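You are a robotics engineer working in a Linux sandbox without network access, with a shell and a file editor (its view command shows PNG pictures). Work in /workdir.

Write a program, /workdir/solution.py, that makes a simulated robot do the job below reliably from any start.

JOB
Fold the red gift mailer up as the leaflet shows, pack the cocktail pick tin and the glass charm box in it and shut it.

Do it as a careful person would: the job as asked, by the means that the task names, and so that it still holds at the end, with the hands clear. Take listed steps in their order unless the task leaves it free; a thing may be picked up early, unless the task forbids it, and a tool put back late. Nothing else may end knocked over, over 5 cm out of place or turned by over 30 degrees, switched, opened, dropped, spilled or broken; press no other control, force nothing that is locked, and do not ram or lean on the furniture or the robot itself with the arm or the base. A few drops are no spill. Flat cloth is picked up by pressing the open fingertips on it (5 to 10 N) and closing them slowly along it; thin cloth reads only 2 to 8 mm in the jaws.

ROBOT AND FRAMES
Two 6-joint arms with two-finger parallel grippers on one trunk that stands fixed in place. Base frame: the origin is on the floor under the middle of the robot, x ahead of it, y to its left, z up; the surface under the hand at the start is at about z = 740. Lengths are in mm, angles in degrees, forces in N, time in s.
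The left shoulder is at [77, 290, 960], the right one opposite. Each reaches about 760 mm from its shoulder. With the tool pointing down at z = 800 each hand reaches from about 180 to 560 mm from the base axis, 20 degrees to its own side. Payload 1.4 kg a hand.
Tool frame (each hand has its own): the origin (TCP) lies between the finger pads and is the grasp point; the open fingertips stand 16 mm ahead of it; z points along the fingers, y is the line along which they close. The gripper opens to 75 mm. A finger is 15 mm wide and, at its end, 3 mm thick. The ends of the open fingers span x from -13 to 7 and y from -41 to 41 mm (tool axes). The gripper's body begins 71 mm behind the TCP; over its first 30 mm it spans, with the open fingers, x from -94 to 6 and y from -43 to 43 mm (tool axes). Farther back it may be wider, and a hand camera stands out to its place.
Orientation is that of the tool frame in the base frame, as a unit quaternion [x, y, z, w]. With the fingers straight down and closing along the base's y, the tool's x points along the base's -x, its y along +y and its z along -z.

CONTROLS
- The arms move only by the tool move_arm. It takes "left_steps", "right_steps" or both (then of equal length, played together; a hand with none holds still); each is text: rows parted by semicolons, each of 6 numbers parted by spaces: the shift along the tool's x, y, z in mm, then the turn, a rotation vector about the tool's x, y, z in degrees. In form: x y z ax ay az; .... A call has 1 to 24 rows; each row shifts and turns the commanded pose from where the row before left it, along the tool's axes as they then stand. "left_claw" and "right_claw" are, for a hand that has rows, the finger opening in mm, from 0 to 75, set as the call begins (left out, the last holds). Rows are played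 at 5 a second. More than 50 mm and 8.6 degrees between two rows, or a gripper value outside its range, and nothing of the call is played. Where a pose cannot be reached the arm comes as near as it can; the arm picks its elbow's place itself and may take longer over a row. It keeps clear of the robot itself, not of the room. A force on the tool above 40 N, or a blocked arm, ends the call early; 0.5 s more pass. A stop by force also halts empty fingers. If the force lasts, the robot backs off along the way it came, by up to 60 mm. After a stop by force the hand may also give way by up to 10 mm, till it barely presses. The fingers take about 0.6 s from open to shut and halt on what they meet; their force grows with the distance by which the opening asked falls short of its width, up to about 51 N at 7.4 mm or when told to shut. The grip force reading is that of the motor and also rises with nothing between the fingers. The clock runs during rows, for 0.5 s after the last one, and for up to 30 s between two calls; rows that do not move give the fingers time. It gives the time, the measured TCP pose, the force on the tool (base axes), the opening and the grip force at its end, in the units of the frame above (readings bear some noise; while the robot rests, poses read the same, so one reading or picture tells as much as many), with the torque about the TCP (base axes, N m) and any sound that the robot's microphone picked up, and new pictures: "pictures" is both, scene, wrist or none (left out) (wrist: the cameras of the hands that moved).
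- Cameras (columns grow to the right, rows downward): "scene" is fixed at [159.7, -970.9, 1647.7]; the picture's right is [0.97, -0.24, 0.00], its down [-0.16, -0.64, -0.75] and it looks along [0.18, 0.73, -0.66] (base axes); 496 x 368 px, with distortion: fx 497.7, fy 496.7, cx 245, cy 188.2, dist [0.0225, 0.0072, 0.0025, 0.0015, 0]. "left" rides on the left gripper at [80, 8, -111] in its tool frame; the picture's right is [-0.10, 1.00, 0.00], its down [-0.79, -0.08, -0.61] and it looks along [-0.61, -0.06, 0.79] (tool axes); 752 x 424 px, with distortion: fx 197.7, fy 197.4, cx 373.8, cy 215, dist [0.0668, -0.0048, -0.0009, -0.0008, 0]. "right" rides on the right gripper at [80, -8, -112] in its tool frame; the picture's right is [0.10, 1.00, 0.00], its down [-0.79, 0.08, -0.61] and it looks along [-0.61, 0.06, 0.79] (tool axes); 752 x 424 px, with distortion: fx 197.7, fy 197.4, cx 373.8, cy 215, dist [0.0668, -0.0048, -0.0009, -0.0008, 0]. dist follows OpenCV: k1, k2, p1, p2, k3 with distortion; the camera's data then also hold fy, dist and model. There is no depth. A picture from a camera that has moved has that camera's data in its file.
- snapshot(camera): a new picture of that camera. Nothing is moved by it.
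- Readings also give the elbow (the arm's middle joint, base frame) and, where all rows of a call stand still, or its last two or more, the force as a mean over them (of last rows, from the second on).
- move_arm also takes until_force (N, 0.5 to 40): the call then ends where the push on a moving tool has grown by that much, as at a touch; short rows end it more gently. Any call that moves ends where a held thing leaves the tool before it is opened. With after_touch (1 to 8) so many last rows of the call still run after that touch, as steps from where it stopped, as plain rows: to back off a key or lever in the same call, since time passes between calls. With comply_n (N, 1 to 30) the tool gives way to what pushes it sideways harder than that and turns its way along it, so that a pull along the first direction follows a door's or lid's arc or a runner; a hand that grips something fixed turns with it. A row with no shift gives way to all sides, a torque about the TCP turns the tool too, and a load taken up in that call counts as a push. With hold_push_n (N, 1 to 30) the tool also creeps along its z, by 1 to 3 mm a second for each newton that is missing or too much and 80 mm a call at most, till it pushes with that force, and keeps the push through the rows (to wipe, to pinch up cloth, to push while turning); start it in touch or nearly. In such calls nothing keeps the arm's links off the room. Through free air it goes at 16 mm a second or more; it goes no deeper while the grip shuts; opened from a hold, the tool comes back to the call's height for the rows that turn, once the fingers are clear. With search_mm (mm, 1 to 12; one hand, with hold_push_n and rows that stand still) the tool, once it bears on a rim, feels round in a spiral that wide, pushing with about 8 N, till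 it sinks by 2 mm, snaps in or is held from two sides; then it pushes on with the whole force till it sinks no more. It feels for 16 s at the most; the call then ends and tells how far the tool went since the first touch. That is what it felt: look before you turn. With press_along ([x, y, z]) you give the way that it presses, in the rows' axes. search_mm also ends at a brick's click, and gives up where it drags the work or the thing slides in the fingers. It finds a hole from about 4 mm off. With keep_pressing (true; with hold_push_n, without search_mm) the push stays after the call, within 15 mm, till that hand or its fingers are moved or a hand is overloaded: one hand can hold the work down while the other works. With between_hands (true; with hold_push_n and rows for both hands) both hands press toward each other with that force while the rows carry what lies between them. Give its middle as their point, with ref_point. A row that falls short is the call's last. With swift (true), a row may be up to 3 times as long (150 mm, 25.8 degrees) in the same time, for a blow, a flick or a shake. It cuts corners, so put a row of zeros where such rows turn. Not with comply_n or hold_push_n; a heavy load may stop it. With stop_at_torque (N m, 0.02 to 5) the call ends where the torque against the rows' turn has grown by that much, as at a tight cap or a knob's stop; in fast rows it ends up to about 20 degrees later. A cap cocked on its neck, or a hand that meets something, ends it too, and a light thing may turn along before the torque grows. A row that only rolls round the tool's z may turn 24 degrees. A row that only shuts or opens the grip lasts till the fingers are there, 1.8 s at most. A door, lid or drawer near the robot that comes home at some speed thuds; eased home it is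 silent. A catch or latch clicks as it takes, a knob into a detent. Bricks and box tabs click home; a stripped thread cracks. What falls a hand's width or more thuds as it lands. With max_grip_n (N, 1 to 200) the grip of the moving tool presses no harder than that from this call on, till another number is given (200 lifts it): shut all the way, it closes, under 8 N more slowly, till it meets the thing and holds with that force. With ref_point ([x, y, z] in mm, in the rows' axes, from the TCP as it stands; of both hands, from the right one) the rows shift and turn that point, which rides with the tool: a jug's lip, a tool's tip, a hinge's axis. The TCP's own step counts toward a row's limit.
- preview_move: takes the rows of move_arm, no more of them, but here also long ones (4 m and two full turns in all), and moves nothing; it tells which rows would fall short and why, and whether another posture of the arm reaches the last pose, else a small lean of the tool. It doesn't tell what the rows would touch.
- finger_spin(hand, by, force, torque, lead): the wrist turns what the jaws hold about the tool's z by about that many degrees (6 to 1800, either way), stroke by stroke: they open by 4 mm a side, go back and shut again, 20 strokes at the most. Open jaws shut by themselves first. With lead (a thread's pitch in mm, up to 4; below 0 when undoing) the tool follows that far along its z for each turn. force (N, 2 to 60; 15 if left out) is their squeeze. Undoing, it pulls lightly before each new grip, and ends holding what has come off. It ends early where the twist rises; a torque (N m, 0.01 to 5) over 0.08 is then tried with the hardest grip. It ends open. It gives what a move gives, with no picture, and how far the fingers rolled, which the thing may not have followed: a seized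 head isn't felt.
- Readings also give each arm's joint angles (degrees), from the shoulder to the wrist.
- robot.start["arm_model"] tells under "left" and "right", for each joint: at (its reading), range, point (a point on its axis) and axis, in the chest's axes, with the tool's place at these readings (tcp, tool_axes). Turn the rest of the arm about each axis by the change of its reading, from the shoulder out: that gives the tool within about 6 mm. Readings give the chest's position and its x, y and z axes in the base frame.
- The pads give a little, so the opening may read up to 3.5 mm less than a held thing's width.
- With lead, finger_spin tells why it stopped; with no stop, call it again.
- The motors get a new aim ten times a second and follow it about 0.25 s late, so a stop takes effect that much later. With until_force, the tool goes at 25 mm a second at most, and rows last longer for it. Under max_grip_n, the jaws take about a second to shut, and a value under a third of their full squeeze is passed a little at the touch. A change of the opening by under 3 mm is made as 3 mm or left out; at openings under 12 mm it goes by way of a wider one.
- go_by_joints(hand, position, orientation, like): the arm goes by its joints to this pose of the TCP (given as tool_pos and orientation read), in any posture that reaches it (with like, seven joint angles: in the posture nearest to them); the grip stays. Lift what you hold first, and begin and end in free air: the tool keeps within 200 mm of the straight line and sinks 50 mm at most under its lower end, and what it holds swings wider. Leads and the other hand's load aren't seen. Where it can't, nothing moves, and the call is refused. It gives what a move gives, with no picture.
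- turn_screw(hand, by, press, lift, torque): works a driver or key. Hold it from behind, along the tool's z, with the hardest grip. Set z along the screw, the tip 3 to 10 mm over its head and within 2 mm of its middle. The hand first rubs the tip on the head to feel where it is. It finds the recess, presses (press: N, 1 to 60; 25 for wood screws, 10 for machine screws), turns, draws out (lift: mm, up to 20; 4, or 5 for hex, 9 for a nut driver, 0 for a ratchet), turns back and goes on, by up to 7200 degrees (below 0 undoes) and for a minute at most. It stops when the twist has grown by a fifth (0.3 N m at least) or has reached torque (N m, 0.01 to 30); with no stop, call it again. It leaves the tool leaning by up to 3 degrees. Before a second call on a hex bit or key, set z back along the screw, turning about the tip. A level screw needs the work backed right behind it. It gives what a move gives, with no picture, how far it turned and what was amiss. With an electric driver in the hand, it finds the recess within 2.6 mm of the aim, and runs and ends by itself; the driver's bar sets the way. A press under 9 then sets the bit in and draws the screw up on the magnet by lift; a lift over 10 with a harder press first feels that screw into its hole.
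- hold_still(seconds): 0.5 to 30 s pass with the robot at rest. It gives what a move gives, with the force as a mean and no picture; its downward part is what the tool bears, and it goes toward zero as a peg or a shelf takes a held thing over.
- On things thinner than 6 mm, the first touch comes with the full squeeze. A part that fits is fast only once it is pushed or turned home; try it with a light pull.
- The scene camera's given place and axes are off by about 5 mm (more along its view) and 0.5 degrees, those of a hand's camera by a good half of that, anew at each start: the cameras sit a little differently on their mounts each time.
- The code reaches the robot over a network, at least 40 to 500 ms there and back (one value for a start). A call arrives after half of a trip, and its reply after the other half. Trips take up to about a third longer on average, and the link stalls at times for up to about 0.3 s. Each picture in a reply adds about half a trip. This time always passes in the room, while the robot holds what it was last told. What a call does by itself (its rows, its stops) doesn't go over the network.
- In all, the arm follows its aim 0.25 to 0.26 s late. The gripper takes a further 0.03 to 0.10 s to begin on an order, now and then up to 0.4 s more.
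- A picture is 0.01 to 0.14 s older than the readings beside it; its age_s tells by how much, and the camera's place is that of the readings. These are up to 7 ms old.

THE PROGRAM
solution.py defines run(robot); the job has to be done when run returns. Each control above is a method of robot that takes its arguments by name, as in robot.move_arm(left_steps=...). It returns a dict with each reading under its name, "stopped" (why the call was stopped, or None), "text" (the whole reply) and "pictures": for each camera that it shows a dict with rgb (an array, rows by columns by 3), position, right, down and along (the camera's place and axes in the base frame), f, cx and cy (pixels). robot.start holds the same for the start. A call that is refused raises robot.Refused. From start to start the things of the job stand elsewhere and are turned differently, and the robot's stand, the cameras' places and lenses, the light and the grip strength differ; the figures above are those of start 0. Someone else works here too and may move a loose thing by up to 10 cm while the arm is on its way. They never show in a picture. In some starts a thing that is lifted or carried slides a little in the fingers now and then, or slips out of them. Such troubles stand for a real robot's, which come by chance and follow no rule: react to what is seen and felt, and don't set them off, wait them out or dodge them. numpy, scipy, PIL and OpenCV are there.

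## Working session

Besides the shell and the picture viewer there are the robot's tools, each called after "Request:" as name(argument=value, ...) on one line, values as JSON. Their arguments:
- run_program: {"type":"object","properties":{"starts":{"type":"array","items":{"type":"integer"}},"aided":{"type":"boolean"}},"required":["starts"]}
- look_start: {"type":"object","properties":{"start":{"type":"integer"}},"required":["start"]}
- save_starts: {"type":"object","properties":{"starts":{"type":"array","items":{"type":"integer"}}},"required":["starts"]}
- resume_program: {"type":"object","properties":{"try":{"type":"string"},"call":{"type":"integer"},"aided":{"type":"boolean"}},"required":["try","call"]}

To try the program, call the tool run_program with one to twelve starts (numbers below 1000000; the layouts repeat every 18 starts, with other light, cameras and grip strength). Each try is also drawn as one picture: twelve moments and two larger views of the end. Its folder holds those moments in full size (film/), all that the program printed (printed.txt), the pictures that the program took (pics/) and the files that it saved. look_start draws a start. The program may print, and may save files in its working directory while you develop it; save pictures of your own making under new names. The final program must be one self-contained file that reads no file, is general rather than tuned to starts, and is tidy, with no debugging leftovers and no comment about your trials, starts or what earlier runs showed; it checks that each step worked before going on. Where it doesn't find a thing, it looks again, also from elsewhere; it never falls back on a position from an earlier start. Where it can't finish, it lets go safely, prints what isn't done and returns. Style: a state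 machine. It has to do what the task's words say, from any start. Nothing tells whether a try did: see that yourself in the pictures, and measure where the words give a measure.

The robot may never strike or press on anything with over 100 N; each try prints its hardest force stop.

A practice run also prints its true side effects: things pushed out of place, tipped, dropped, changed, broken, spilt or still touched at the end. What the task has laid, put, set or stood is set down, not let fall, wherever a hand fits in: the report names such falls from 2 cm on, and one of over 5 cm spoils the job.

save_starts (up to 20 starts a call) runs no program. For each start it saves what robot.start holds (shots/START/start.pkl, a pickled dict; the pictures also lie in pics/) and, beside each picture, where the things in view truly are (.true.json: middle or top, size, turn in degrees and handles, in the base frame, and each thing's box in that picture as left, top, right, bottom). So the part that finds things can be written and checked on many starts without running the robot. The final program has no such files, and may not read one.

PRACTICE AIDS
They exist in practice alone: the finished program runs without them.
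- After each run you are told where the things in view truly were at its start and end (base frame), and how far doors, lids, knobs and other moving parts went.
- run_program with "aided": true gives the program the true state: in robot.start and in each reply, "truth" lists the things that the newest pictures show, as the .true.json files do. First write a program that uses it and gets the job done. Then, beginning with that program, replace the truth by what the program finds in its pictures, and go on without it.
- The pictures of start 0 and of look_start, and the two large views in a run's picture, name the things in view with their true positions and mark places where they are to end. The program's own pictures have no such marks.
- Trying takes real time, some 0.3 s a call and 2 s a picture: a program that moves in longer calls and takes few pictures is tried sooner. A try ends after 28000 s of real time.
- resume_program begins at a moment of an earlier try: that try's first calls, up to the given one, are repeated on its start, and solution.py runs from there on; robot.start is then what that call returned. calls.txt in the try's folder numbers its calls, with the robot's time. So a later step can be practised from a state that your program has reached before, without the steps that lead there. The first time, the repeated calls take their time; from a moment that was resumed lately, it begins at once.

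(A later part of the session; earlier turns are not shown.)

View /workdir/v/a.png

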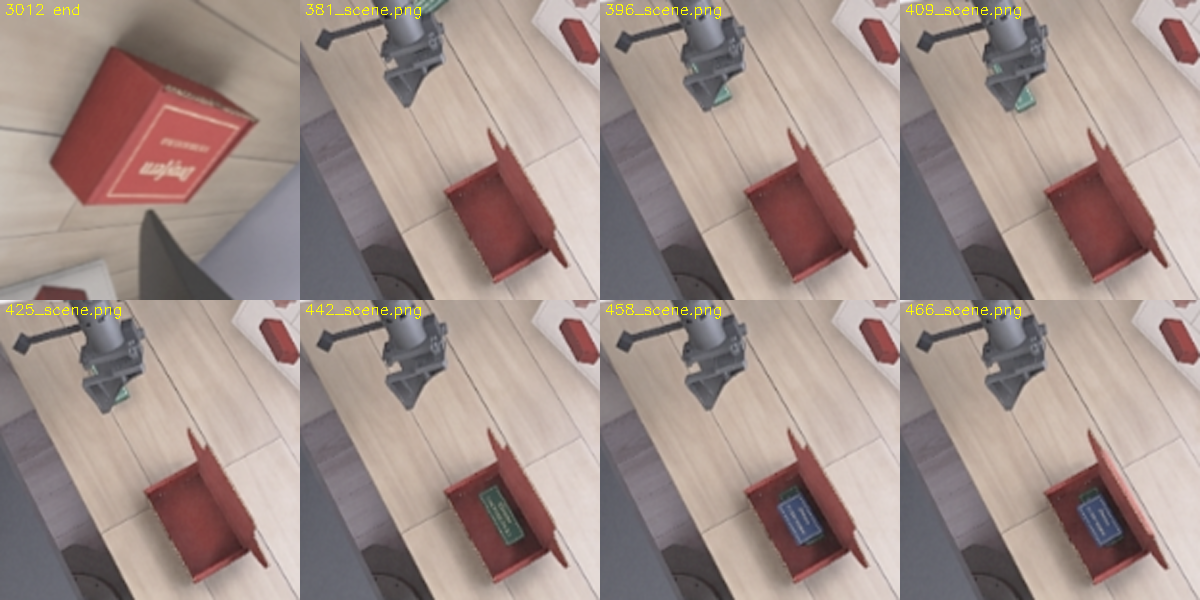

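```bash
cd /workdir && for d in runs/104_* runs/105_*; do cmp -s solution.py $d/solution.py && echo -n "same " || echo -n "DIFF:$d "; done; echo; grep -c "DEV\|#D\|pickle\|truth\|open(" solution.py; grep -v "^The mailer is folded, packed and shut" runs/104_*/printed.txt runs/105_*/printed.txt
```

```text
same same same same same same same same same same same same same same same same same same 
0
runs/104_start3003/printed.txt:pack: stopped in row 15 (left hand): the held thing left the tool; the commanded pose is now the measured one
runs/104_start3008/printed.txt:fold_ears: the fingers missed the ear
runs/105_start3013/printed.txt:pack: stopped in row 7 (left hand): the held thing left the tool; the commanded pose is now the measured one
```

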